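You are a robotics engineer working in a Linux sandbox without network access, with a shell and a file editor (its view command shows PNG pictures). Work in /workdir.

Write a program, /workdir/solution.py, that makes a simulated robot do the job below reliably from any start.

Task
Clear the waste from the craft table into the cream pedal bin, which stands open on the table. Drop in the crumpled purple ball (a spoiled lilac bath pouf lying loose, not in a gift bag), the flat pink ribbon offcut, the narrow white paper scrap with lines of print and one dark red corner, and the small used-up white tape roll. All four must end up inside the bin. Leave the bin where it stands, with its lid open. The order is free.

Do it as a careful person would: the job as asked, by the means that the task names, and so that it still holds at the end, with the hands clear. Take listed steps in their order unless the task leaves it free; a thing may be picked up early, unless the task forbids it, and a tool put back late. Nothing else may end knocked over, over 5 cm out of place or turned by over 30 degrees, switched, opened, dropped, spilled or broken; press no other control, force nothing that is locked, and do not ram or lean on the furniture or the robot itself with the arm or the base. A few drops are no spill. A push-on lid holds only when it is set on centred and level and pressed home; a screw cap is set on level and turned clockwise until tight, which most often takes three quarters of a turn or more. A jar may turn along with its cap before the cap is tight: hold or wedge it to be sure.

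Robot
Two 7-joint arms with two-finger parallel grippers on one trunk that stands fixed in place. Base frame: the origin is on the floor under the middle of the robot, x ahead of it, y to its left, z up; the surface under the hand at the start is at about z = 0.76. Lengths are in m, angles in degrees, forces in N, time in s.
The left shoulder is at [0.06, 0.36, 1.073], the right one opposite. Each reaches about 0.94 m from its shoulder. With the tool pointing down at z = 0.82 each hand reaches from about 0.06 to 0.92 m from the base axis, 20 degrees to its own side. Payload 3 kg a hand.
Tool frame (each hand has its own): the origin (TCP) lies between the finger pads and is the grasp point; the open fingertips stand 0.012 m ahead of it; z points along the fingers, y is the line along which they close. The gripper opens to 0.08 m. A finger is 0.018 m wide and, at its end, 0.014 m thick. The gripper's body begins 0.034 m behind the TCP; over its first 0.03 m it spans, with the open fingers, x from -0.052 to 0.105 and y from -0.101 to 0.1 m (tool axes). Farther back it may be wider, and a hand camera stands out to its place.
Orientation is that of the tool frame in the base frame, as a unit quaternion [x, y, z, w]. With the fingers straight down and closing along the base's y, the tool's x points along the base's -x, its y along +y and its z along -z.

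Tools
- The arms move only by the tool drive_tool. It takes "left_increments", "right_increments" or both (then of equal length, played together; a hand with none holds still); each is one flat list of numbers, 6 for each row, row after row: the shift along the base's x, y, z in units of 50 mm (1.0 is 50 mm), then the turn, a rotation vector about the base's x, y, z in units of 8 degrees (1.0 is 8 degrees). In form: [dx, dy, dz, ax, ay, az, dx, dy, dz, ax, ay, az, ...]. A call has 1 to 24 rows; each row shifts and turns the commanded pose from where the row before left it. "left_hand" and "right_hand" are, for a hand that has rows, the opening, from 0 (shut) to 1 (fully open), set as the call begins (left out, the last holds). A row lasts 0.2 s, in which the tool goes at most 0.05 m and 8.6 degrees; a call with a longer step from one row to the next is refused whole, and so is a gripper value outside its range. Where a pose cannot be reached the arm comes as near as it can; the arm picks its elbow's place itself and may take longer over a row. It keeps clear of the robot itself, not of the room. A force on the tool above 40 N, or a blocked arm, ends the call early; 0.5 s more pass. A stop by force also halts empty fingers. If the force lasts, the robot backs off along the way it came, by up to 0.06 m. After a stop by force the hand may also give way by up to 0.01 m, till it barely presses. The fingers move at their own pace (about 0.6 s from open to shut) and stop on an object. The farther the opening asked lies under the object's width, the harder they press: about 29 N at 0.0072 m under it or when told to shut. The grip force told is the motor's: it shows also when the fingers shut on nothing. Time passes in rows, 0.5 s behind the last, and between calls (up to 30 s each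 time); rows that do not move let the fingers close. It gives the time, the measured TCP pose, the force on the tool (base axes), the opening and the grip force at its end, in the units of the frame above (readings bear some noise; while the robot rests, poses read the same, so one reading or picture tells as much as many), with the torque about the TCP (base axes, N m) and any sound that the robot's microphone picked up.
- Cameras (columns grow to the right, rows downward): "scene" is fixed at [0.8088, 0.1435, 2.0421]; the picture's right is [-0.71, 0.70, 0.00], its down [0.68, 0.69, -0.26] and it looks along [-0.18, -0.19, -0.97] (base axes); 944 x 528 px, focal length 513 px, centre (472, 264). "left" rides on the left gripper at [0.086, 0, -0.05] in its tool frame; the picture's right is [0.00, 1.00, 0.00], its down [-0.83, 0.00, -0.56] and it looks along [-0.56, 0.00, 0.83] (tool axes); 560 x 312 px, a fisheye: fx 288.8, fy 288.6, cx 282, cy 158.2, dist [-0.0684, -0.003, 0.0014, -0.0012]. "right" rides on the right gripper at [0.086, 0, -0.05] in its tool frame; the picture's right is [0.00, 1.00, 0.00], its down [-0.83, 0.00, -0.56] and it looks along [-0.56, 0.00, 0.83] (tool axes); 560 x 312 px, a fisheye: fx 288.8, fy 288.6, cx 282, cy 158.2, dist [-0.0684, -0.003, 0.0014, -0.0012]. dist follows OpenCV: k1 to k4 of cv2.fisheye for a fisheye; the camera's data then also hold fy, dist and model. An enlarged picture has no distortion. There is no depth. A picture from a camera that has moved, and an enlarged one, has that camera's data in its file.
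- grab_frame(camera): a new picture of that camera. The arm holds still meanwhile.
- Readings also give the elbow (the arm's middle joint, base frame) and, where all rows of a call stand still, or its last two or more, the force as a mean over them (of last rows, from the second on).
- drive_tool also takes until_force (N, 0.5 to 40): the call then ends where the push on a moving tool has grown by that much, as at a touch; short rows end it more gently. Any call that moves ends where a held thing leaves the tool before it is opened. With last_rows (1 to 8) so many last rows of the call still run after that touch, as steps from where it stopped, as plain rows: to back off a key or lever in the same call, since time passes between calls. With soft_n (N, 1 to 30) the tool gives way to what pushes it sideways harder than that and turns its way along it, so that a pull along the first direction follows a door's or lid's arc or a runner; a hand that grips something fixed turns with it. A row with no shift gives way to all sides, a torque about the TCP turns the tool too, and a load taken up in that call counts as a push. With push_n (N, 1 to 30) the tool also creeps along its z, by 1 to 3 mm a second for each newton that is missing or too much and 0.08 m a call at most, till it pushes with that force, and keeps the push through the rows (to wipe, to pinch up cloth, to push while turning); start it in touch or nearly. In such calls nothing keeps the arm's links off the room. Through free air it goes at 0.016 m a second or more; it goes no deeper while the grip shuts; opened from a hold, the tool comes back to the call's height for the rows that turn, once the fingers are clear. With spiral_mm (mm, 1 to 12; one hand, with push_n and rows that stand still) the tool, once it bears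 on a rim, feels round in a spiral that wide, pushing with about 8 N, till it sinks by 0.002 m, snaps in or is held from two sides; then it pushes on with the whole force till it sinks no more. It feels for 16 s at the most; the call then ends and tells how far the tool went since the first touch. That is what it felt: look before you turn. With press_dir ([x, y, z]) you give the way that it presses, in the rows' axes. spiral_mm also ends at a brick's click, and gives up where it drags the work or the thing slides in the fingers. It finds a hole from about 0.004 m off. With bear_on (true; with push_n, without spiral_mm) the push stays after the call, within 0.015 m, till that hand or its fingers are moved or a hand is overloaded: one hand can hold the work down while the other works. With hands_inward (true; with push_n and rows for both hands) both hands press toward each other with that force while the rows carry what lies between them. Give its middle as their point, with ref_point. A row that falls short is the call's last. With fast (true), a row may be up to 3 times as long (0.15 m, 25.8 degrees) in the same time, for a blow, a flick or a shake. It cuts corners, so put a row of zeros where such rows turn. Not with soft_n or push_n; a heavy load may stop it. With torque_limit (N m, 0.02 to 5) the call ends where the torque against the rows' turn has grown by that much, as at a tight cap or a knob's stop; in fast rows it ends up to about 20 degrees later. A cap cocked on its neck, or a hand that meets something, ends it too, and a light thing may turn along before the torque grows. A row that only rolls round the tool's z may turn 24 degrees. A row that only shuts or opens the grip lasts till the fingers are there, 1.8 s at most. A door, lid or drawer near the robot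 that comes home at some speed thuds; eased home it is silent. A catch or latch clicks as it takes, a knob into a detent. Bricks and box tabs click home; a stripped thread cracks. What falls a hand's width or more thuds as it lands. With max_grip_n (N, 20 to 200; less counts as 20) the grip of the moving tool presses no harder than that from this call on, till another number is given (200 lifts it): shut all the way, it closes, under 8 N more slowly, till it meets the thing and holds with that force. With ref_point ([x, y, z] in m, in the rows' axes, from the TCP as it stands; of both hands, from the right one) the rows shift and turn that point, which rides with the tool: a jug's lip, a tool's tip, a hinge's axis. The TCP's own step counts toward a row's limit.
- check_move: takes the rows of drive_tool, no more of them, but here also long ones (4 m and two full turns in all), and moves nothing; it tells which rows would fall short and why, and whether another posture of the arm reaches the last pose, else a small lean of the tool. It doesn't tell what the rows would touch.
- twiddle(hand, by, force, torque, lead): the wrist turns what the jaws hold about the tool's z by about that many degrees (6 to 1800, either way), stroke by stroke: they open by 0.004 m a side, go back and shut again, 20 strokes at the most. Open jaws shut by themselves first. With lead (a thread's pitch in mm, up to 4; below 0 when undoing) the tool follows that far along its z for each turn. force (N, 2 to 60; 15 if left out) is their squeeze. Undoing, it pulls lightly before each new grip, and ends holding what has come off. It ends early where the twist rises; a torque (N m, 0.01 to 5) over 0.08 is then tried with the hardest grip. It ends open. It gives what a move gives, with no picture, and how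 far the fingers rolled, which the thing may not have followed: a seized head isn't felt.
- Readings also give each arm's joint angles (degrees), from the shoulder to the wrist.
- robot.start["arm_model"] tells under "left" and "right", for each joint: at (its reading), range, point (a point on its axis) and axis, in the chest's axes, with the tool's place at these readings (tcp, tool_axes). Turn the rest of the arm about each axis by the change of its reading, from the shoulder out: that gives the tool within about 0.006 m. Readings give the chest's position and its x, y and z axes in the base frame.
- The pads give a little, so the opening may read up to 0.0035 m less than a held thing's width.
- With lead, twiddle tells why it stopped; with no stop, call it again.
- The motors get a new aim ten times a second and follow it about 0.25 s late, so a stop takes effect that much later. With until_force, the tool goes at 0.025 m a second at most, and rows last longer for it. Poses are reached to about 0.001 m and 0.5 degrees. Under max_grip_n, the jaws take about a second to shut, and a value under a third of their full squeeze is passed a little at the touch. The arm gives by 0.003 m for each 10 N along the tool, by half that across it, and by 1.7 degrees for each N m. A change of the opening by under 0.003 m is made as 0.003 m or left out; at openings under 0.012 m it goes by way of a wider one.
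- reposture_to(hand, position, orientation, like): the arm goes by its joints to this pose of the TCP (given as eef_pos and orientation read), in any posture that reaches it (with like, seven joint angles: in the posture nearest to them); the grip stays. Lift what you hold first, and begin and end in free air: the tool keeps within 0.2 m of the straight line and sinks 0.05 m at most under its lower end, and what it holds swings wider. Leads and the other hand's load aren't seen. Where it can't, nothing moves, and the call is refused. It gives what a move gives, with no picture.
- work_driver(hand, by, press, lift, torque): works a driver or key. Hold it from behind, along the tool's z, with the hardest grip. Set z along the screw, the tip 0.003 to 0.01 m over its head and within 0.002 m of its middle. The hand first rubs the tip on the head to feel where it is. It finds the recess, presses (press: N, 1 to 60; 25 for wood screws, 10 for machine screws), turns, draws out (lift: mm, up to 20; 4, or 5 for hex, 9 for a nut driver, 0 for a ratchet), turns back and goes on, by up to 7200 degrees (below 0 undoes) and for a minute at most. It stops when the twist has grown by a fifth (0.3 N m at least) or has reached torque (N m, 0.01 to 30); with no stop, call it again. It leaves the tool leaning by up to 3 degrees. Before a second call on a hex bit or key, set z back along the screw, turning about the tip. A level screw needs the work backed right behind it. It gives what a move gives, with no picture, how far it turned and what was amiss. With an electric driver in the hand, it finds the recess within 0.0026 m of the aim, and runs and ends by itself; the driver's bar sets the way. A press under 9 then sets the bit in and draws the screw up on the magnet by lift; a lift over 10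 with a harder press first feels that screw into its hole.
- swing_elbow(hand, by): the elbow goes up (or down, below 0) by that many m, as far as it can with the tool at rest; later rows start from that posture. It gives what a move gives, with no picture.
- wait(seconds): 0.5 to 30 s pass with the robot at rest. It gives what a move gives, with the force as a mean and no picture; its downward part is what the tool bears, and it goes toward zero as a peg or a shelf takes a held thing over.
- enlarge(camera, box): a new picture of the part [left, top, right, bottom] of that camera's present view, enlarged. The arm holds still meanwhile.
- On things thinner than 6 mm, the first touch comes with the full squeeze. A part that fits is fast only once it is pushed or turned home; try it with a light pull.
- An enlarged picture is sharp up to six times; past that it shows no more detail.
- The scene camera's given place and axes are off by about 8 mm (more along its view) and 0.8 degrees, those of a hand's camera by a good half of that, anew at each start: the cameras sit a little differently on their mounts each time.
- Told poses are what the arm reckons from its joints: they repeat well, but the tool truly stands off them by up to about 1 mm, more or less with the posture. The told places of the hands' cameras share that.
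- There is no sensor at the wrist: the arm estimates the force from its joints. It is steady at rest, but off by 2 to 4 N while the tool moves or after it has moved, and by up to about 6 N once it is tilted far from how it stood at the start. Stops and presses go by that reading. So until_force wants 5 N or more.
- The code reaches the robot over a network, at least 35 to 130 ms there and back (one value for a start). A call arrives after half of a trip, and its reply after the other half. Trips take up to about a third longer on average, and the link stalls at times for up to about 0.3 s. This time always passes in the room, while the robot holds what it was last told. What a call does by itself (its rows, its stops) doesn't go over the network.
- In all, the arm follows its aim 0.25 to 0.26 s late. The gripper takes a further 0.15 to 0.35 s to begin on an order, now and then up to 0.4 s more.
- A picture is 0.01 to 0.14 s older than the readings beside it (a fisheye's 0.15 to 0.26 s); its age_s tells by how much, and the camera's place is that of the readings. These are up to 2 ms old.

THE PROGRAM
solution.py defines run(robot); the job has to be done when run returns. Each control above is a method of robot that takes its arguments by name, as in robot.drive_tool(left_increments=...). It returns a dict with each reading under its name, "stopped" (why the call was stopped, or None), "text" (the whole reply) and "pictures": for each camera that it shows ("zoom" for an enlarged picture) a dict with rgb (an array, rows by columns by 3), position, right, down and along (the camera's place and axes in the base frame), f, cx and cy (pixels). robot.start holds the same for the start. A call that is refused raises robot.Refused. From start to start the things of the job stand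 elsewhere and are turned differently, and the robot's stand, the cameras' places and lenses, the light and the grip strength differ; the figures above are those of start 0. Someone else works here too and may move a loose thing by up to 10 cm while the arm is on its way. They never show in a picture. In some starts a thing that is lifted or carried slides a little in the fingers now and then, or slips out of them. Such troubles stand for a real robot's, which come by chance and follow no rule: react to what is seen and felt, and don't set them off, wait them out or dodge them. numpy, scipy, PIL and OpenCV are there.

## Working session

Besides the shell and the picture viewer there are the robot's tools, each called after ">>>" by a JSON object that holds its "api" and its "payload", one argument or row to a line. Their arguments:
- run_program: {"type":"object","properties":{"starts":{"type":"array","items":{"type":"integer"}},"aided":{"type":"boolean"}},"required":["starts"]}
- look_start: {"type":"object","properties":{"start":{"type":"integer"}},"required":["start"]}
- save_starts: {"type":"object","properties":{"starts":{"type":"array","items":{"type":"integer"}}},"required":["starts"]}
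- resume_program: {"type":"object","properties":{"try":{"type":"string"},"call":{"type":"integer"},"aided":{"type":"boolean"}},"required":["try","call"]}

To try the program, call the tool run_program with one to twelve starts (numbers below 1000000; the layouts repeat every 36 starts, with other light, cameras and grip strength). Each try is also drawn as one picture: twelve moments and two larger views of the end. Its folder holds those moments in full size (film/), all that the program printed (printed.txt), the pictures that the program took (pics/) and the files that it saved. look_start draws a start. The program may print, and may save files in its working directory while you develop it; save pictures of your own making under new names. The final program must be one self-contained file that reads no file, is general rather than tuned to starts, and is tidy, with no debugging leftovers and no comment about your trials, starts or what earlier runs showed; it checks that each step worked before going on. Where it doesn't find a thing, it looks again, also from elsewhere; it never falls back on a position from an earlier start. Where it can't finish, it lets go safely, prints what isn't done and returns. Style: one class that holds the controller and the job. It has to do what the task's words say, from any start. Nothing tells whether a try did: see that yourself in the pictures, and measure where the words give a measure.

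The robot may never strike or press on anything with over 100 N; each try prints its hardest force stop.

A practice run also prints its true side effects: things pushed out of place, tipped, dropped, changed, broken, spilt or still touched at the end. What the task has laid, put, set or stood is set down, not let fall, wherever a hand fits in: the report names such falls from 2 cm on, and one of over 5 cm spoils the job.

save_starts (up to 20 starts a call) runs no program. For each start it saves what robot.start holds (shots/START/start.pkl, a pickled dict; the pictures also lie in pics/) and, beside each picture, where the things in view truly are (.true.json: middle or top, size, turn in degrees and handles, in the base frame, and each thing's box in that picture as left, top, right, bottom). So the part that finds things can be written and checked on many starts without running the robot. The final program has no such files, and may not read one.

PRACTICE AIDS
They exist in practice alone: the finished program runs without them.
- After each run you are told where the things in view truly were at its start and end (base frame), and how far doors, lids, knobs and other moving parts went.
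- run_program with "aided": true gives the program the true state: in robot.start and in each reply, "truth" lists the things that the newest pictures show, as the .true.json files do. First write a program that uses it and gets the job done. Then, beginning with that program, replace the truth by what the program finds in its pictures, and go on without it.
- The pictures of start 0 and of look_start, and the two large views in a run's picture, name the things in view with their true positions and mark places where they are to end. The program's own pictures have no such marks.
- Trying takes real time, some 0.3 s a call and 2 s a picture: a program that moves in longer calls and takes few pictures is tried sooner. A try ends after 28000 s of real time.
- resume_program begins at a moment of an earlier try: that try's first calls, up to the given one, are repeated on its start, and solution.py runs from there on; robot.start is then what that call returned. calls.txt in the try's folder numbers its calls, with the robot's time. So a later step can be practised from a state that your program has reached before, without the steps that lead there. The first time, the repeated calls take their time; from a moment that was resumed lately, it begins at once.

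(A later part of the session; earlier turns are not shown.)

View /workdir/v/a.png

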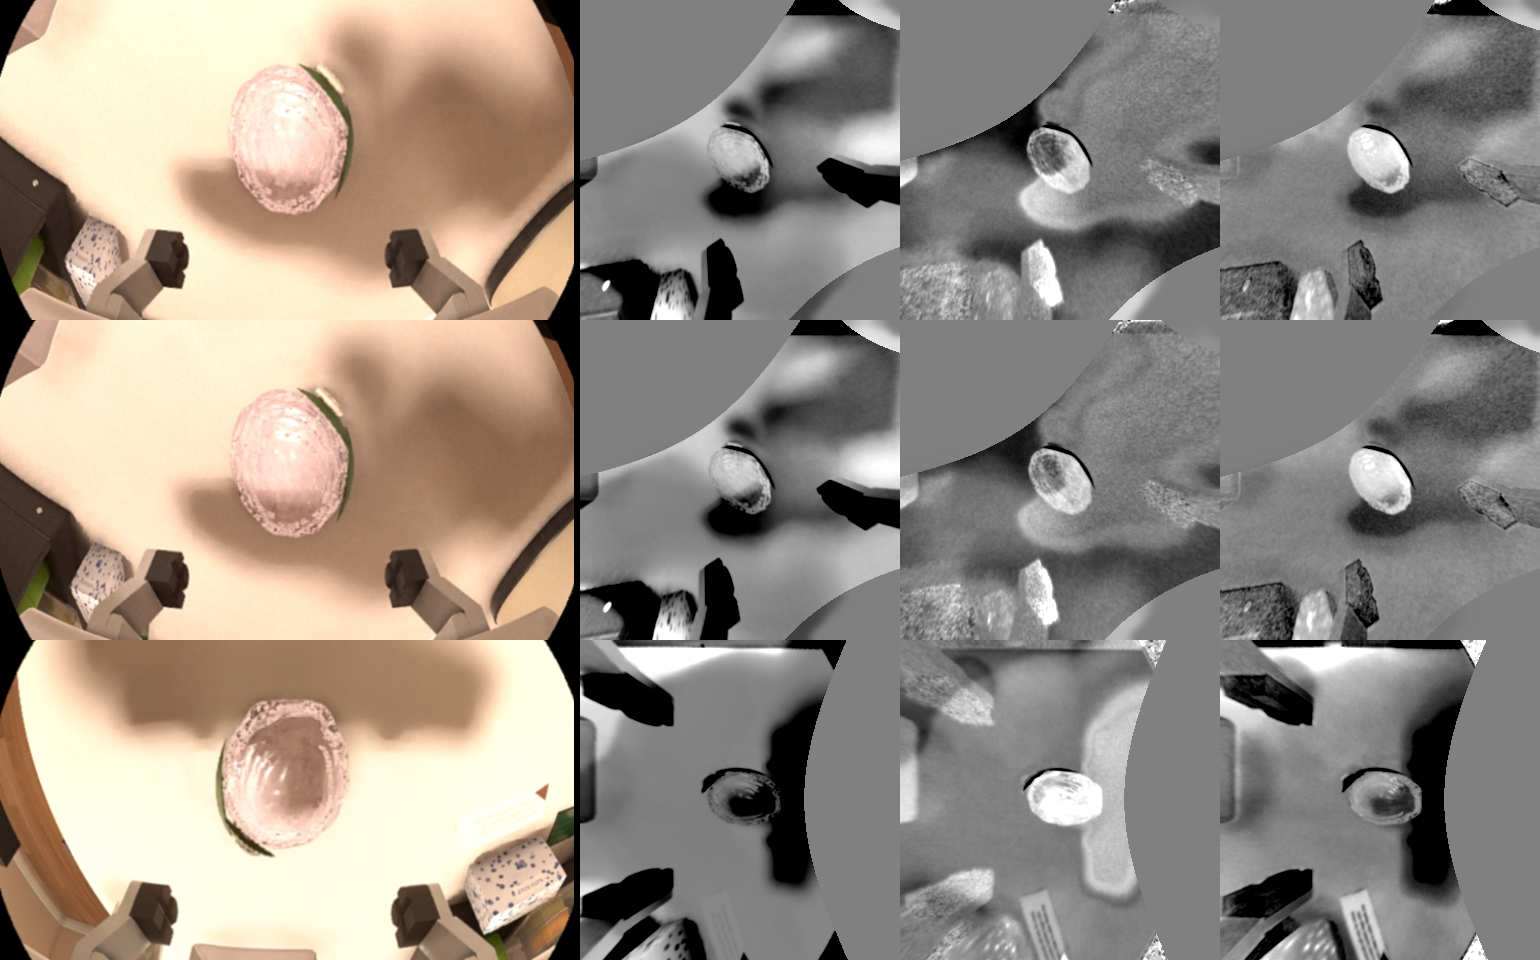

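```bash
cd /workdir && wc -l src/*.py dev_*.py && cat src/00_head.py src/05_const.py src/10_kin.py src/20_cam.py
```

```text
    9 src/00_head.py
   27 src/05_const.py
  153 src/10_kin.py
  103 src/20_cam.py
  124 src/30_bin.py
   58 src/40_table.py
  189 src/50_things.py
  159 src/70_plan.py
   68 src/75_move.py
  125 src/77_look.py
  115 src/80_job.py
   14 dev_aid.py
    3 dev_guard.py
   18 dev_inject.py
   49 dev_log.py
 1214 total
"""Clears four pieces of waste from a craft table into the open pedal bin."""
from types import SimpleNamespace

import cv2
import numpy as np
from scipy import ndimage, optimize
from scipy.sparse import csgraph
from scipy.spatial.transform import Rotation

TABLE_Z = 0.76
DOWN = np.array([0, 0, -1.0])
BIN_RADIUS, RIM_Z = 0.125, 1.107
LID_RADIUS, LID_OFFSET, LID_Z, LID_LEAN = 0.14, 0.148, 1.23, np.radians(4)
LID_PROFILE = ((-0.015, 0.124), (-0.003, 0.124), (0.011, 0.095), (0.025, 0.04))   # depth, radius

CLUTTER_HEIGHT = 0.35       # what isn't seen to be lower is taken to be as tall as the bin
CELL = 0.00125              # of the plan views in which things are sought
PAPER_SIZE = np.array([0.11, 0.04])
PAPER_MARK = np.array([0.047, 0.0143])      # the red corner, from the middle of the scrap
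FLAT = 0.02                 # what is no taller than this is not in the way
MAP_LOW, MAP_HIGH, MAP_CELL = (0.1, -1.15), (1.1, 1.15), 0.0075

SAFE_Z = 1.41               # a tool at this height passes over the open lid
PARK = np.array([-80.0, -30, 0, 80, 0, 130, 0])
SURVEY = [np.array([turn, 5.0, 0, 50, 0, 135, turn]) for turn in (-45, -5, 35)]
HOVER, LAST_LOOK = 0.085, 0.04      # how far back along the fingers the close looks are taken
# The outline of a finger's dark pad as the hand's camera sees it, with the gripper open.
PAD = np.array([(9, 40.3, 10.5), (9, 50.7, 10.1), (9, 50.7, -4.1), (0, 46, -8.9), (-9, 41.4, -5.2),
                (-9, 41.7, 5.9), (-4, 39.7, 10.1)]) / 1000
FINGERTIPS = np.array([0, 0, 0.012])

# How far a planned pose may stray from the ideal one: the offset that costs 1, and its limit.
# The columns: forward, along the closing line, up (m), then turn, lean and roll (degrees).
LOOK_LEEWAY = ((0.05, 0.05, 0.08, 999, 10, 10), (0.1, 0.1, 0.2, 90, 40, 35))
DROP_LEEWAY = ((0.02, 0.02, 0.04, 999, 25, 20), (0.04, 0.04, 0.16, 90, 50, 30))

# ---------------------------------------------------------------- arm model
# The right arm in modified DH form; the left arm is its mirror image in y.
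HANDS = ("right", "left")
MIRROR = {"right": np.array([1.0, 1, 1]), "left": np.array([1.0, -1, 1])}
SHOULDER = np.array([0.06, -0.36, 1.073])
LINK_A = [0, 0, 0, 0.0825, -0.0825, 0, 0.088]
LINK_D = [0, 0, 0.316, 0, 0.384, 0, 0]
LINK_TWIST = np.radians([0, -90, 90, 90, -90, 90, 90])
WRIST_TO_TCP = 0.207
JOINT_SIGN = np.array([1, 1, 1, -1, 1, -1, 1])
JOINT_ZERO = np.array([0, 0, 0, 0, 0, 180, 0])
JOINT_LOW = np.array([-150.0, -90, -150, 31, -150, -20, -199])
JOINT_HIGH = np.array([150.0, 90, 150, 160, 150, 168, 109])
JOINT_LEVER = np.array([0.6, 0.6, 0.4, 0.45, 0.2, 0.25, 0.12]) * np.pi / 180   # m per degree
CAMERA_PLACE = np.array([0.086, 0, -0.05])
CAMERA_AXES = np.array([[0, -0.827, -0.5623], [1, 0, 0], [0, -0.5623, 0.827]])

# Spheres that cover an arm: link (7 is the tool), x, y, z, radius.
SPHERES = np.array(
    [(1, 0, 0, 0.03, 0.06), (1, 0, 0, 0.08, 0.06), (1, 0, -0.07, 0.03, 0.06),
     (1, 0, -0.12, 0, 0.06), (1, 0, -0.17, 0, 0.06), (2, 0, 0, -0.1, 0.06),
     (2, 0.02, 0.02, -0.055, 0.06), (2, 0.08, 0.06, 0, 0.055), (2, 0.08, 0.02, 0, 0.055),
     (3, 0, 0, 0.02, 0.055), (3, 0, 0, 0.06, 0.055), (3, -0.045, 0.04, 0.03, 0.058),
     (3, -0.08, 0.095, 0, 0.06), (3, -0.08, 0.06, 0, 0.055), (4, 0, 0, -0.22, 0.06),
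     (4, 0, 0.03, -0.18, 0.052), (4, 0, 0.068, -0.14, 0.04), (4, 0, 0.082, -0.1, 0.038),
     (4, 0, 0.088, -0.06, 0.04), (4, 0, 0.05, 0, 0.055), (4, 0, 0.08, 0, 0.052),
     (5, 0, 0, 0.005, 0.055), (5, 0.045, 0.02, 0, 0.052), (5, 0.088, 0.04, 0, 0.048),
     (5, 0.088, -0.01, 0, 0.048), (7, 0, 0, -0.165, 0.047), (7, 0, 0, -0.13, 0.047),
     (7, -0.035, -0.035, -0.125, 0.03), (7, -0.056, -0.056, -0.122, 0.024),
     (7, 0.005, 0.085, -0.112, 0.026), (7, 0.09, 0, -0.064, 0.025), (7, 0.055, 0, -0.07, 0.016)]
    + [(7, 0, y, -0.088, 0.031) for y in np.linspace(-0.072, 0.072, 5)]
    + [(7, 0, y, -0.058, 0.025) for y in np.linspace(-0.078, 0.078, 7)]
    + [(7, 0, y, -0.046, 0.015) for y in (-0.088, 0.088)]
    + [(7, -0.042, y, z, 0.013) for y in (-0.008, 0.008) for z in (-0.054, -0.074)]
    + [(7, 0, y, -0.022, 0.014) for y in (-0.052, 0, 0.052)]
    + [(7, 0, y, 0.002, 0.012) for y in (-0.046, 0, 0.046)]
    + [(7, 0, 0, 0.012, 0.05)])
RADII = SPHERES[:, 4]
FOREARM = 14
FINGERS = slice(-7, -1)
LOAD = -1


def link_frames(joints):
    """Axes (n, 8, 3, 3) and origins (n, 8, 3) of the right arm's links and tool."""
    q = np.radians(np.atleast_2d(joints) * JOINT_SIGN + JOINT_ZERO)
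    axes, origins = np.empty((len(q), 8, 3, 3)), np.empty((len(q), 8, 3))
    x, y, z = (np.tile(e, (len(q), 1)) for e in np.eye(3))
    p = np.tile(SHOULDER, (len(q), 1))
    for i in range(7):
        c, s = np.cos(LINK_TWIST[i]), np.sin(LINK_TWIST[i])
        y, z = c * y + s * z, c * z - s * y
        p = p + LINK_A[i] * x + LINK_D[i] * z
        c, s = np.cos(q[:, i, None]), np.sin(q[:, i, None])
        x, y = c * x + s * y, c * y - s * x
        axes[:, i], origins[:, i] = np.stack([x, y, z], 2), p
    axes[:, 7], origins[:, 7] = np.stack([-x, -y, z], 2), p + WRIST_TO_TCP * z
    return axes, origins


def tool_pose(hand, joints):
    axes, origins = link_frames(joints)
    mirror = MIRROR[hand]
    return origins[:, 7] * mirror, axes[:, 7] * mirror[:, None] * mirror


def sphere_centres(hand, joints):
    axes, origins = link_frames(joints)
    parts = [origins[:, k, None] + SPHERES[SPHERES[:, 0] == k, 1:4] @ axes[:, k].transpose(0, 2, 1)
             for k in (1, 2, 3, 4, 5, 7)]
    return np.concatenate(parts, 1) * MIRROR[hand]


def solve_joints(hand, positions, tool_axes, seeds, steps=30):
    """Damped least squares for many tool poses at once: the joints, and which got there."""
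    mirror = MIRROR[hand]
    positions, tool_axes = positions * mirror, tool_axes * mirror[:, None] * mirror
    joints = np.clip(seeds, JOINT_LOW, JOINT_HIGH)
    for step in range(steps + 1):
        axes, origins = link_frames(joints)
        turn = tool_axes @ axes[:, 7].transpose(0, 2, 1)
        sine = (turn - turn.transpose(0, 2, 1))[:, [2, 0, 1], [1, 2, 0]] / 2
        size = np.linalg.norm(sine, axis=1) + 1e-12
        angle = np.arctan2(size, (np.trace(turn, axis1=1, axis2=2) - 1) / 2)
        error = np.hstack([positions - origins[:, 7], 0.25 * sine * (angle / size)[:, None]])
        if step == steps:
            return joints, np.linalg.norm(error, axis=1) < 0.001
        pivots = axes[:, :7, :, 2] * JOINT_SIGN[:, None]
        jacobian = np.concatenate([np.cross(pivots, origins[:, 7:] - origins[:, :7]),
                                   0.25 * pivots], 2)
        jacobian[(joints <= JOINT_LOW) | (joints >= JOINT_HIGH)] *= 0.3
        normal = jacobian.transpose(0, 2, 1) @ jacobian + 2e-4 * np.eye(6)
        change = np.degrees(jacobian @ np.linalg.solve(normal, error[..., None]))[..., 0]
        change /= np.maximum(1, np.abs(change).max(1, keepdims=True) / 25)
        joints = np.clip(joints + change, JOINT_LOW, JOINT_HIGH)


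def posture_seeds(hand, positions, tool_axes, swings):
    """First guesses for solve_joints, with the elbow swung sideways by `swings` degrees."""
    mirror = MIRROR[hand]
    wrist = (positions - WRIST_TO_TCP * tool_axes[:, :, 2]) * mirror - SHOULDER
    heading = np.degrees(np.arctan2(wrist[:, 1], wrist[:, 0]))
    yaw = np.degrees(np.arctan2(-tool_axes[:, 0, 1] * mirror[1], tool_axes[:, 1, 1]))
    seeds = np.tile([0.0, 30, 0, 85, 0, 70, 0], (len(positions), 1))
    seeds[:, 0] = heading + swings
    seeds[:, 2] = -1.3 * swings
    seeds[:, 4] = 0.6 * swings
    seeds[:, 6] = (heading - yaw + 225) % 360 - 225
    return seeds


def downward_axes(yaw, lean, roll):
    """Tool axes with the fingers down and the camera looking toward `yaw`.

    `lean` swings the fingers that way about their closing line, `roll` swings them sideways.
    """
    turn = Rotation.from_euler("ZYX", np.stack([yaw, -lean, roll], -1), degrees=True)
    return turn.as_matrix() @ np.diag([-1.0, 1, -1])


def joint_travel(a, b):
    return np.linalg.norm((a - b) * JOINT_LEVER, axis=-1)


def cheapest(plans):
    return min(filter(None, plans), key=lambda plan: plan.cost, default=None)


def cheapest_chain(nodes, costs):
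    """The nodes on the cheapest way from the first to the second, or None if there is none."""
    before = csgraph.dijkstra(costs, False, 0, return_predecessors=True)[1]
    chain = [1]
    while chain[0] > 0:
        chain.insert(0, before[chain[0]])
    return nodes[chain] if chain[0] == 0 else None


def slab(*excess):
    """Distance from a solid, given how far the points lie outside each of its faces."""
    return (np.sqrt(sum(np.maximum(e, 0) ** 2 for e in excess))
            + np.minimum(np.maximum.reduce(excess), 0))


def trunk_distance(hand, points):
    """Distance of points from the trunk with its shoulders and from the other, parked arm."""
    x, y, z = np.moveaxis(points * MIRROR[hand], -1, 0)
    return np.minimum(slab(x - 0.15, -0.46 - y, z - 1.16), slab(x - 0.15, -0.1 - y))


def posture_cost(joints):
    """Grows near the joints' limits, for a stretched elbow and for a twisted upper arm."""
    margin = np.minimum(joints - JOINT_LOW, JOINT_HIGH - joints)
    return ((np.maximum(20 - margin, 0) / 10) ** 2).sum(1) + (joints[:, 2] / 60) ** 2
# ------------------------------------------------------------------ cameras
def camera_axes(picture):
    return np.array([picture["right"], picture["down"], picture["along"]], float)


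def project(picture, points):
    """Columns and rows at which base-frame points show; far outside if they lie behind."""
    local = (points - picture["position"]) @ camera_axes(picture).T
    x, y, z = local[..., 0], local[..., 1], local[..., 2]
    if picture.get("model") == "fisheye":
        radius = np.hypot(x, y) + 1e-9
        angle = np.arctan2(radius, z)
        scale = angle * np.polyval([*picture["dist"][::-1], 1], angle ** 2) / radius
    else:
        scale = 1 / np.maximum(z, 1e-6)
    column = picture["cx"] + picture["f"] * x * scale
    row = picture["cy"] + picture.get("fy", picture["f"]) * y * scale
    return (np.where(z > 0.01, column, -1e4).astype(np.float32),
            np.where(z > 0.01, row, -1e4).astype(np.float32))


def pixel_rays(picture, columns, rows):
    """Unit rays in the base frame through the given pixels."""
    x = (np.asarray(columns) - picture["cx"]) / picture["f"]
    y = (np.asarray(rows) - picture["cy"]) / picture.get("fy", picture["f"])
    z = np.ones_like(x)
    if picture.get("model") == "fisheye":
        angle = bent = np.hypot(x, y) + 1e-9
        for _ in range(6):
            angle = bent / np.polyval([*picture["dist"][::-1], 1], angle ** 2)
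        z = bent / np.tan(angle)
    rays = np.stack([x, y, z], -1) @ camera_axes(picture)
    return rays / np.linalg.norm(rays, axis=-1, keepdims=True)


def all_rays(picture):
    rows, columns = np.indices(picture["rgb"].shape[:2])
    return pixel_rays(picture, columns, rows)


def meet_level(picture, rays, height):
    """Where rays from the camera meet the level plane at `height`."""
    reach = (height - picture["position"][2]) / np.minimum(rays[..., 2:], -1e-3)
    return picture["position"] + rays * reach


def sample(picture, image, points, smooth=True):
    """Values of `image` where a 2-D array of points shows in the picture; 0 outside it."""
    mode = cv2.INTER_LINEAR if smooth else cv2.INTER_NEAREST
    return cv2.remap(image, *project(picture, points), mode)


def blur(image, sigma):
    return cv2.GaussianBlur(image.astype(np.float32), (0, 0), sigma)


def grow(mask, radius):
    """The mask widened by `radius` pixels, or narrowed if that is negative."""
    disc = cv2.getStructuringElement(cv2.MORPH_ELLIPSE, (2 * abs(radius) + 1,) * 2)
    return (cv2.dilate if radius > 0 else cv2.erode)(mask.astype(np.uint8), disc) > 0


def tones(rgb):
    """Log brightness, redness and blueness: shade changes mostly the first."""
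    red, green, blue = np.moveaxis(np.log(rgb.astype(np.float32) + 8), -1, 0)
    return np.dstack([(red + green + blue) / 3, red - green, blue - green])


def level_grid(low, high, cell, height):
    """Points of a level grid; the first index runs along x, the second along y."""
    x, y = np.meshgrid(np.arange(low[0], high[0], cell), np.arange(low[1], high[1], cell),
                       indexing="ij")
    return np.dstack([x, y, np.full_like(x, height)])


def plan_view(picture, grid):
    """The picture as it lies on a level grid, and which cells it covers."""
    inside = np.zeros(picture["rgb"].shape[:2], np.uint8)
    inside[2:-2, 2:-2] = 1
    return sample(picture, picture["rgb"], grid), sample(picture, inside, grid, False) > 0


def camera_shift(pictures, position, axes):
    """How far a hand's camera sits off its told place, in its own axes; zero if that can't be seen.

    The pads stay dark in all the pictures while what lies behind them changes. `position` and
    `axes` are the tool's in the last picture.
    """
    light = tones(blur(np.max([picture["rgb"] for picture in pictures], 0), 0.7))[..., 0]
    spokes = np.linspace(PAD, np.roll(PAD, -1, 0), 6, endpoint=False).reshape(-1, 3) - PAD.mean(0)
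    best = np.zeros(3)
    for step, band in ((0.003, 0.3), (0.001, 0.15), (0.0002, 0.06)):
        shifts = best + step * np.mgrid[-4:5, -4:5, -4:5].reshape(3, -1).T
        sides = []
        for scale in (1 - band, 1 + band):
            points = PAD.mean(0) + scale * spokes
            points = np.vstack([points, points * MIRROR["left"]]) - shifts[:, None]
            sides.append(cv2.remap(light, *project(pictures[-1], position + points @ axes.T),
                                   cv2.INTER_LINEAR, borderMode=cv2.BORDER_REPLICATE))
        fits = np.tanh((sides[1] - sides[0]) / 0.5).mean(1)
        best = shifts[fits.argmax()]
    return camera_axes(pictures[-1]) @ axes @ best * (fits.max() > 0.4)
```

```bash
cd /workdir && cat src/30_bin.py src/40_table.py src/50_things.py
```

```text
# ---------------------------------------------------------------------- bin
def find_rim(picture, low, high):
    """Score and middle of the best dark mouth within a thin bright ring, at the rim's height."""
    cell = 0.003
    grid = level_grid(np.subtract(low, 0.14), np.add(high, 0.14), cell, RIM_Z)
    rgb, covered = plan_view(picture, grid)
    light = tones(blur(rgb, 0.5))[..., 0]
    table = np.percentile(tones(picture["rgb"][::4, ::4])[..., 0], 80)
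    radius = np.hypot(*np.mgrid[-46:47, -46:47]) * cell

    def ring_mean(image, inner, outer):
        ring = ((radius >= inner) & (radius < outer)).astype(np.float32)
        return cv2.filter2D((image * covered).astype(np.float32), -1, ring / ring.sum(),
                            borderType=cv2.BORDER_CONSTANT)

    dark = np.clip((table - light - 0.7) / 0.7, 0, 1)
    line = np.clip((light - blur(light, 2.0)) / 0.25, -1, 1)
    score = (ring_mean(line, 0.118, 0.1225) - ring_mean(line, 0.110, 0.115)) / 2
    score *= np.minimum(ring_mean(dark, 0, 0.1), ring_mean(dark, 0.1, 0.113))
    score = blur(score, 0.6)
    best = np.unravel_index(score.argmax(), score.shape)
    return float(score[best]), grid[best][:2]


def lid_axes(azimuth):
    """The open lid's outward normal and its sideways and upward directions."""
    out = np.array([np.cos(azimuth), np.sin(azimuth), 0])
    up = np.array([0, 0, 1.0])
    lean_c, lean_s = np.cos(LID_LEAN), np.sin(LID_LEAN)
    return np.array([lean_c * out - lean_s * up, np.cross(up, out), lean_s * out + lean_c * up])


def lid_middle(centre, azimuth):
    return np.array([centre[0] + LID_OFFSET * np.cos(azimuth),
                     centre[1] + LID_OFFSET * np.sin(azimuth), LID_Z])


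def lid_outline(picture, centre, azimuth):
    """The outline of the open lid in the picture, as an array of pixel positions."""
    turn = np.radians(np.arange(0, 360, 10))
    depth, radius = np.array(LID_PROFILE).T[..., None]
    shell = np.dstack([depth + 0 * turn, radius * np.cos(turn), radius * np.sin(turn)]).reshape(-1, 3)
    pixels = project(picture, lid_middle(centre, azimuth) + shell @ lid_axes(azimuth))
    return cv2.convexHull(np.stack(pixels, 1))[:, 0]


def lid_scores(picture, centre):
    """For each degree of azimuth, how well the open lid fits: a plain bright shape with a dark handle on top."""
    image = tones(blur(picture["rgb"], 1.0)) * np.float32([1, 3, 3])
    light = image[..., 0]
    dark = np.clip((np.percentile(light, 80) - light - 0.6) / 0.4, 0, 1).astype(np.float32)
    handle = np.array([(-0.013, across, 0.141) for across in np.linspace(-0.03, 0.03, 9)])
    pixel = picture["f"] / (picture["position"][2] - LID_Z)

    def read(values, places):
        return cv2.remap(values, places[None].astype(np.float32), None, cv2.INTER_LINEAR,
                         borderMode=cv2.BORDER_REPLICATE)[0]

    scores = []
    for azimuth in np.radians(np.arange(360)):
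        outline = lid_outline(picture, centre, azimuth)
        outline = np.vstack([outline, outline[:1]])
        run = np.r_[0, np.cumsum(np.linalg.norm(np.diff(outline, axis=0), axis=1))]
        along = np.linspace(0, run[-1], 80, endpoint=False)
        edge = np.stack([np.interp(along, run, outline[:, k]) for k in (0, 1)], 1)
        normal = (np.roll(edge, -1, 0) - np.roll(edge, 1, 0))[:, ::-1] * [1, -1]
        normal *= 0.006 * pixel / np.linalg.norm(normal, axis=1, keepdims=True)
        step = np.linalg.norm(read(image, edge + normal) - read(image, edge - normal), axis=1)
        contrast = np.clip(step / 0.15, 0, 1) * (1 - read(dark, edge - normal))
        grip = np.stack(project(picture, lid_middle(centre, azimuth) + handle @ lid_axes(azimuth)), 1)
        scores.append(contrast.mean() + 0.3 * read(dark, grip).mean())
    radii, turn = np.meshgrid(np.arange(0.111, 0.129, 0.001), np.radians(np.arange(360)))
    ring = np.dstack([centre[0] + radii * np.cos(turn), centre[1] + radii * np.sin(turn),
                      np.full_like(radii, RIM_Z)])
    across = sample(picture, tones(picture["rgb"])[..., 0], ring)
    ridge = np.minimum(across[:, 3:-3] - across[:, :-6], across[:, 3:-3] - across[:, 6:]).max(1)
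    hinge = 1 - ndimage.uniform_filter1d(np.clip(ridge / 0.2, 0, 1), 31, mode="wrap")
    scores = ndimage.gaussian_filter1d(np.array(scores) + 0.4 * hinge, 1.5, mode="wrap")
    return scores


def meets_drum(origin, rays, middle, axis, radius, half_length):
    """Which rays from `origin` pass through a cylinder."""
    start, rate = origin - middle, rays @ axis + 1e-9
    near, far = np.sort([(side * half_length - start @ axis) / rate for side in (-1, 1)], axis=0)
    start, rays = start - (start @ axis) * axis, rays - rate[..., None] * axis
    closest = np.clip(-(rays @ start) / ((rays ** 2).sum(-1) + 1e-12), np.maximum(near, 0), far)
    return (far > 0) & (np.linalg.norm(start + closest[..., None] * rays, axis=-1) < radius)


def bin_mask(picture, centre, azimuth):
    """The pixels that the bin and its lid may cover."""
    rays, half = all_rays(picture), (RIM_Z + 0.01 - TABLE_Z) / 2
    body = np.r_[centre, TABLE_Z + half], DOWN, BIN_RADIUS + 0.01, half
    lid = lid_middle(centre, azimuth), lid_axes(azimuth)[0], LID_RADIUS + 0.005, 0.025
    return meets_drum(picture["position"], rays, *body) | meets_drum(picture["position"], rays, *lid)


def bin_distance(points, centre, azimuth):
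    """Distance of points from the bin's wall, its pedal and its open lid."""
    x, y, z = points[..., 0] - centre[0], points[..., 1] - centre[1], points[..., 2]
    body = slab(np.abs(np.hypot(x, y) - BIN_RADIUS + 0.006) - 0.006, z - RIM_Z)
    out = x * np.cos(azimuth) + y * np.sin(azimuth)
    across = y * np.cos(azimuth) - x * np.sin(azimuth)
    pedal = slab(np.abs(out + 0.14) - 0.035, np.abs(across) - 0.045, z - TABLE_Z - 0.055)
    local = (points - lid_middle(centre, azimuth)) @ lid_axes(azimuth).T
    lid = slab(np.abs(local[..., 0] - 0.004) - 0.021,
               np.hypot(local[..., 1], local[..., 2]) - LID_RADIUS)
    return np.minimum(np.minimum(body, pedal), lid)


def locate_bin(scene, views):
    """The bin's middle and its lid's azimuth, from the scene picture and the hands' pictures."""
    score, rough = find_rim(scene, (0.2, -0.8), (0.9, 0.8))
    if score < 0.1:
        return None
    scores, centres, weights = 2 * lid_scores(scene, rough), [rough], [0.1]
    for view in views:
        score, centre = find_rim(view, rough - 0.04, rough + 0.04)
        if score > 0.1 and np.linalg.norm(centre - rough) < 0.05:
            scores += lid_scores(view, centre)
            centres.append(centre)
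            weights.append(score / np.linalg.norm(view["position"] - np.r_[centre, RIM_Z]) ** 4)
    return np.average(centres, axis=0, weights=weights), np.radians(scores.argmax())

# -------------------------------------------------------------------- table
def smooth_regions(picture, hidden):
    """Labels of the picture's regions that hold no sharp edge."""
    image = tones(picture["rgb"])
    fine, coarse = blur(image, 1.3), blur(image, 4.0)
    slopes = [cv2.Sobel(part, -1, dx, 1 - dx) / 8
              for part in (fine, fine - coarse) for dx in (0, 1)]
    edge = np.minimum(np.hypot(*slopes[:2]), 1.5 * np.hypot(*slopes[2:]))
    bright = fine[..., 0] > np.percentile(fine[..., 0], 60)
    grain = np.median(edge[bright], axis=0)
    limit = np.maximum(3.5 * grain, [0.008, 0.004, 0.004])
    smooth = grow((edge < limit).all(2) & (picture["rgb"].min(2) < 250) & ~hidden, -2)
    return cv2.connectedComponents(smooth.astype(np.uint8), connectivity=4)[1]


def bare_table(picture, hidden, expected):
    """Pixels of bare table: wide smooth regions with the tone of the `expected` pixels."""
    expected = expected & ~hidden
    if expected.mean() < 0.03:
        return np.zeros_like(hidden)
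    labels = smooth_regions(picture, hidden)
    image = tones(blur(picture["rgb"], 2.0))
    alike = (np.abs(image - np.median(image[expected], axis=0)) < [0.2, 0.05, 0.05]).all(2)
    pixel = (picture["position"][2] - TABLE_Z) / picture["f"]
    area = np.bincount(labels[alike], minlength=labels.max() + 1) * pixel ** 2
    return grow((area[labels] > 0.045) & (labels > 0), 4)


def table_points(picture):
    """Where each pixel's ray meets the level of the table."""
    return meet_level(picture, all_rays(picture), TABLE_Z)


def column_heights(picture, bare):
    """How tall a thing standing on each cell of the map could be without hiding bare table."""
    heights = np.zeros(MAP.shape[:2], np.float32)
    rising = np.ones(MAP.shape[:2], bool)
    for height in np.arange(0, CLUTTER_HEIGHT, MAP_CELL):
        rising &= sample(picture, bare.astype(np.uint8), MAP + [0, 0, height], False) == 0
        heights[rising] = height + MAP_CELL
    return heights


def clutter_field(heights):
    """Distance from the clutter, on a stack of map grids that starts at the table."""
    levels = np.arange(0, CLUTTER_HEIGHT + 0.15, MAP_CELL)
    solid = heights[..., None] > np.maximum(levels, FLAT)
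    return ((ndimage.distance_transform_edt(~solid) - 0.5) * MAP_CELL).astype(np.float32)


def field_values(field, points):
    cells = (points - MAP[0, 0]) / MAP_CELL
    return ndimage.map_coordinates(field, np.moveaxis(cells, -1, 0)[:field.ndim],
                                   order=1, mode="nearest")


MAP = level_grid(MAP_LOW, MAP_HIGH, MAP_CELL, TABLE_Z)

# ------------------------------------------------------------------- things
def heading(degrees):
    """Level unit vectors that point in the given directions."""
    return np.stack([np.cos(np.radians(degrees)), np.sin(np.radians(degrees))], -1)


def footprint(points, place, margin):
    """Which points lie over a thing, to within `margin`."""
    local = (points[..., :2] - place.centre) @ heading(place.angle + np.array([0, 90])).T
    return (np.abs(local) < np.array([place.length, place.width]) / 2 + margin).all(-1)


def likeness(*cues):
    """How well values fit, from 0 to 1.

    Each cue is a value and the bounds between which its fit rises, then those where it falls.
    """
    return float(np.prod([np.interp(value, bounds, (0.05, 1, 1, 0.05)[:len(bounds)])
                          for value, *bounds in cues]))


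def table_plan(picture, hidden, low, high, height):
    """The picture laid on a grid `height` over the table: its tones, and those less the table's."""
    if (high - low).min() < 0.08:
        return None
    grid = level_grid(low, high, CELL, TABLE_Z + height)
    rgb, seen = plan_view(picture, grid)
    seen &= sample(picture, hidden.astype(np.uint8), grid, False) == 0
    if seen.mean() < 0.02:
        return None
    image = tones(blur(rgb, 0.7))
    usual = np.median(image[seen], axis=0)
    image[~seen] = usual
    steps = np.float32([60, 400, 400])
    coarse = cv2.resize((image - usual) * steps + 128, None, fx=0.25, fy=0.25,
                        interpolation=cv2.INTER_AREA)
    coarse = cv2.medianBlur(np.clip(coarse + 0.5, 0, 255).astype(np.uint8), 35)
    table = (cv2.resize(blur(coarse, 0.7), seen.shape[::-1]) - 128) / steps + usual
    light = image[..., 0]
    rough = blur(np.abs(light - blur(light, 2.0)), 1.5)
    return SimpleNamespace(grid=grid, seen=seen, light=light, tint=image - table, rough=rough)


def blobs(plan, mask, smallest, largest):
    """The mask's patches of an area (m2) in the given range, each with its place and surroundings."""
    outlines = cv2.findContours(mask.astype(np.uint8), cv2.RETR_EXTERNAL, cv2.CHAIN_APPROX_NONE)[0]
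    for outline in outlines:
        area = cv2.contourArea(outline) * CELL ** 2
        if not smallest < area < largest:
            continue
        left, top, width, height = cv2.boundingRect(outline)
        left, top = max(left - 24, 0), max(top - 24, 0)
        box = np.s_[top:top + height + 48, left:left + width + 48]
        inside = cv2.drawContours(np.zeros(mask[box].shape, np.uint8), [outline - (left, top)],
                                  0, 1, -1) > 0
        yield SimpleNamespace(
            box=box, inside=inside, area=area, around=grow(inside, 14) & ~grow(inside, 6),
            tint=np.median(plan.tint[box][inside], axis=0),
            solid=area / (cv2.contourArea(cv2.convexHull(outline)) * CELL ** 2),
            whole=plan.seen[box][grow(inside, 3) & ~inside].mean())


def place_of(points):
    """The middle, main direction and extent of a patch of points on the table."""
    axes = np.linalg.eigh(np.cov(points.T))[1][:, ::-1]
    low, high = np.percentile(points @ axes, (0.1, 99.9), axis=0)
    return SimpleNamespace(centre=axes @ (low + high) / 2, length=(high - low)[0], width=(high - low)[1],
                           angle=np.degrees(np.arctan2(axes[1, 0], axes[0, 0])))


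def tinted_blobs(plan, red, blue, smallest, largest):
    """Patches that are redder and bluer than the table, by these weights, and how they stand out."""
    strength = blur(red * plan.tint[..., 1] + blue * plan.tint[..., 2], 1.0)
    for level in (0.035, 0.05, 0.07, 0.1, 0.02):
        for blob in blobs(plan, grow(grow(grow(strength > level, -1), 3), -2), smallest, largest):
            here, inside = strength[blob.box], blob.inside
            inner, outer = here[inside & ~grow(inside, -4)], here[grow(inside, 4) & ~inside]
            blob.contrast = np.percentile(inner, 40) - np.percentile(outer, 70)
            blob.alone = np.mean((plan.rough[blob.box] < 0.012)[blob.around])
            yield blob


def find_ribbon(plan):
    """Small smooth pink patches that lie by themselves."""
    for blob in tinted_blobs(plan, 1, 1, 0.0006, 0.005):
        place = place_of(plan.grid[blob.box][blob.inside][:, :2])
        light, red, blue = blob.tint
        place.score = likeness(
            (blob.area, 0.001, 0.002, 0.0044, 0.005), (blob.solid, 0.55, 0.8),
            (place.length, 0.045, 0.07, 0.105, 0.12), (place.width, 0.025, 0.04, 0.06, 0.085),
            (light, -0.55, -0.33, -0.02, 0.1), (red, 0.04, 0.07, 0.18, 0.22),
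            (blue, -0.09, -0.066, -0.007, 0.01), (blob.contrast, 0, 0.025),
            (blob.whole, 0.4, 0.9), (blob.alone, 0.4, 0.85),
            (-np.median(plan.rough[blob.box][blob.inside]), -0.024, -0.014))
        yield place


def find_pouf(plan):
    """Lilac ovals that lie by themselves, each with the green leaf at its side."""
    green = (blur(plan.tint[..., 1] + plan.tint[..., 2], 1.0) < -0.08) & (plan.tint[..., 0] < -0.05)
    for blob in (*tinted_blobs(plan, 1, 1, 0.002, 0.009), *tinted_blobs(plan, 0, 2, 0.002, 0.009)):
        points = plan.grid[blob.box][..., :2]
        leaf = green[blob.box] & grow(blob.inside, 7) & ~grow(blob.inside, -3)
        place = place_of(points[blob.inside | leaf])
        light, red, blue = blob.tint
        place.score = likeness(
            (blob.area, 0.0028, 0.0038, 0.0062, 0.0075), (blob.solid, 0.8, 0.93),
            (place.length, 0.075, 0.089, 0.115, 0.13), (place.width, 0.05, 0.06, 0.08, 0.09),
            (light, -0.5, -0.25, 0.16, 0.3), (red, -0.08, 0.005, 0.07, 0.25),
            (blue, -0.04, 0.04, 0.08, 0.12), (blob.contrast, 0, 0.045),
            (blob.whole, 0.4, 0.9), (blob.alone, 0.2, 0.6), (leaf.sum(), -40, 40, 500, 900))
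        if leaf.sum() > 20:        # the leaf is thin and stands out beyond the body
            across = heading(place.angle + 90)
            side = np.sign((points[leaf].mean(0) - place.centre) @ across)
            place.centre -= 0.0035 * side * across
        yield place


def read_plan(plan, image, points):
    """Values of an image of the plan at a 2-D array of points on the table."""
    cells = ((points - plan.grid[0, 0, :2]) / CELL).astype(np.float32)
    return cv2.remap(image, cells[..., 1], cells[..., 0], cv2.INTER_LINEAR,
                     borderMode=cv2.BORDER_REPLICATE)


def find_paper(plan):
    """Bright strips with print on them that run from a dark red corner."""
    side = np.linspace(-0.9, 0.9, 19)
    edge = np.r_[np.c_[side, -np.ones(19)], np.c_[side[:13], np.ones(13)],
                 np.c_[-np.ones(7), side[::3]], np.c_[np.ones(3), side[:9:3]]]
    text = np.stack(np.meshgrid(side[2:-2], side[3:-6]), -1).reshape(-1, 2) * PAPER_SIZE / 2
    edge, outward = edge * PAPER_SIZE / 2, 0.0025 * np.trunc(edge)
    angles = np.arange(0, 360, 1.5)
    turns = np.stack([heading(angles), heading(angles + 90)], 1)
    mask = (plan.tint[..., 0] < -0.25) & (plan.tint[..., 1] > 0.12)
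    for blob in blobs(plan, grow(grow(mask, -1), 1), 0.00005, 0.0004):
        points = plan.grid[blob.box][blob.inside][:, :2]
        corner, middles = place_of(points), points.mean(0) - PAPER_MARK @ turns
        inner, outer = (read_plan(plan, plan.light, middles[:, None] + spots @ turns)
                        for spots in (edge - outward, edge + outward))
        printed, blank = (np.median(read_plan(plan, plan.rough, middles[:, None] + spots @ turns), 1)
                          for spots in (text, edge + 4 * outward))
        fit = (np.clip((inner - outer) / 0.03, -1, 1).mean(1)
               + 0.3 * (printed - blank) / (printed + blank + 1e-6))
        k = ndimage.gaussian_filter1d(fit, 1, mode="wrap").argmax()
        score = likeness(
            (corner.length, 0.009, 0.013, 0.023, 0.028), (corner.width, 0.006, 0.009, 0.016, 0.02),
            (blob.solid, 0.75, 0.85), (blob.tint[1], 0.12, 0.17, 0.42, 0.55), (fit[k], 0.3, 1),
            (np.median(inner[k] - outer[k]), 0, 0.03, 0.13, 0.25))
        yield SimpleNamespace(centre=middles[k], angle=angles[k], length=PAPER_SIZE[0],
                              width=PAPER_SIZE[1], score=score)


def find_tape(plan):
    """Thin white rings round a dark hole."""
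    radius = np.hypot(*np.mgrid[-20:21, -20:21]) * CELL
    ring, hole = (np.exp(-((radius - r) / 0.0015) ** 2) for r in (0.0195, 0.015))
    response = cv2.filter2D(plan.light, -1, ring / ring.sum() - hole / hole.sum())
    peaks = (response > 0.12) & (response == ndimage.maximum_filter(response, 25)) & plan.seen
    circles = np.multiply.outer((0.015, 0.0195, 0.0245, 0.04), heading(np.arange(0, 360, 10)))
    for centre in plan.grid[peaks][:, :2]:
        hole, ring, beside, far = read_plan(plan, plan.light, centre + circles)
        _, red, blue = np.median(read_plan(plan, plan.tint, centre + circles)[1], axis=0)
        score = likeness(
            (np.clip((ring - hole) / 0.2, 0, 1).mean(), 0.55, 0.95),
            (np.clip((ring - beside) / 0.1, -1, 1).mean(), -1.5, 0.6),
            (np.median(ring - hole), 0.15, 0.4, 1.3, 2), (np.median(far - ring), -0.35, -0.19, 0.2, 0.6),
            (red, -0.17, -0.08, 0.01, 0.06), (blue, -0.09, -0.04, 0.04, 0.08),
            (np.mean(read_plan(plan, plan.rough, centre + circles)[3] < 0.012), 0.35, 0.8))
        yield SimpleNamespace(centre=centre, angle=0, length=0.043, width=0.043, score=score)


# `find` looks on a level `height` over the table. `yaw` turns the hand against the thing's length.
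# The fingers close from `opening` to `grip`.
THINGS = {
    "ribbon": SimpleNamespace(
        find=find_ribbon, height=0.003, yaw=0, opening=0.08, grip=0,
        leeway=((0.005, 0.005, 1, 60, 15, 1), (0.012, 0.008, 0, 90, 38, 0))),
    "pouf": SimpleNamespace(
        find=find_pouf, height=0.014, yaw=0, opening=0.08, grip=0.061,
        leeway=((1, 1, 1, 3, 8, 1), (0, 0, 0, 8, 38, 0))),
    "paper": SimpleNamespace(
        find=find_paper, height=0.0005, yaw=90, opening=0.056, grip=0,
        leeway=((0.005, 0.01, 1, 8, 15, 1), (0.007, 0.016, 0, 12, 30, 0))),
    "tape": SimpleNamespace(
        find=find_tape, height=0.018, yaw=0, opening=0.08, grip=0.035,
        leeway=((1, 1, 1, 999, 10, 1), (0, 0, 0, 90, 35, 0))),
}
```

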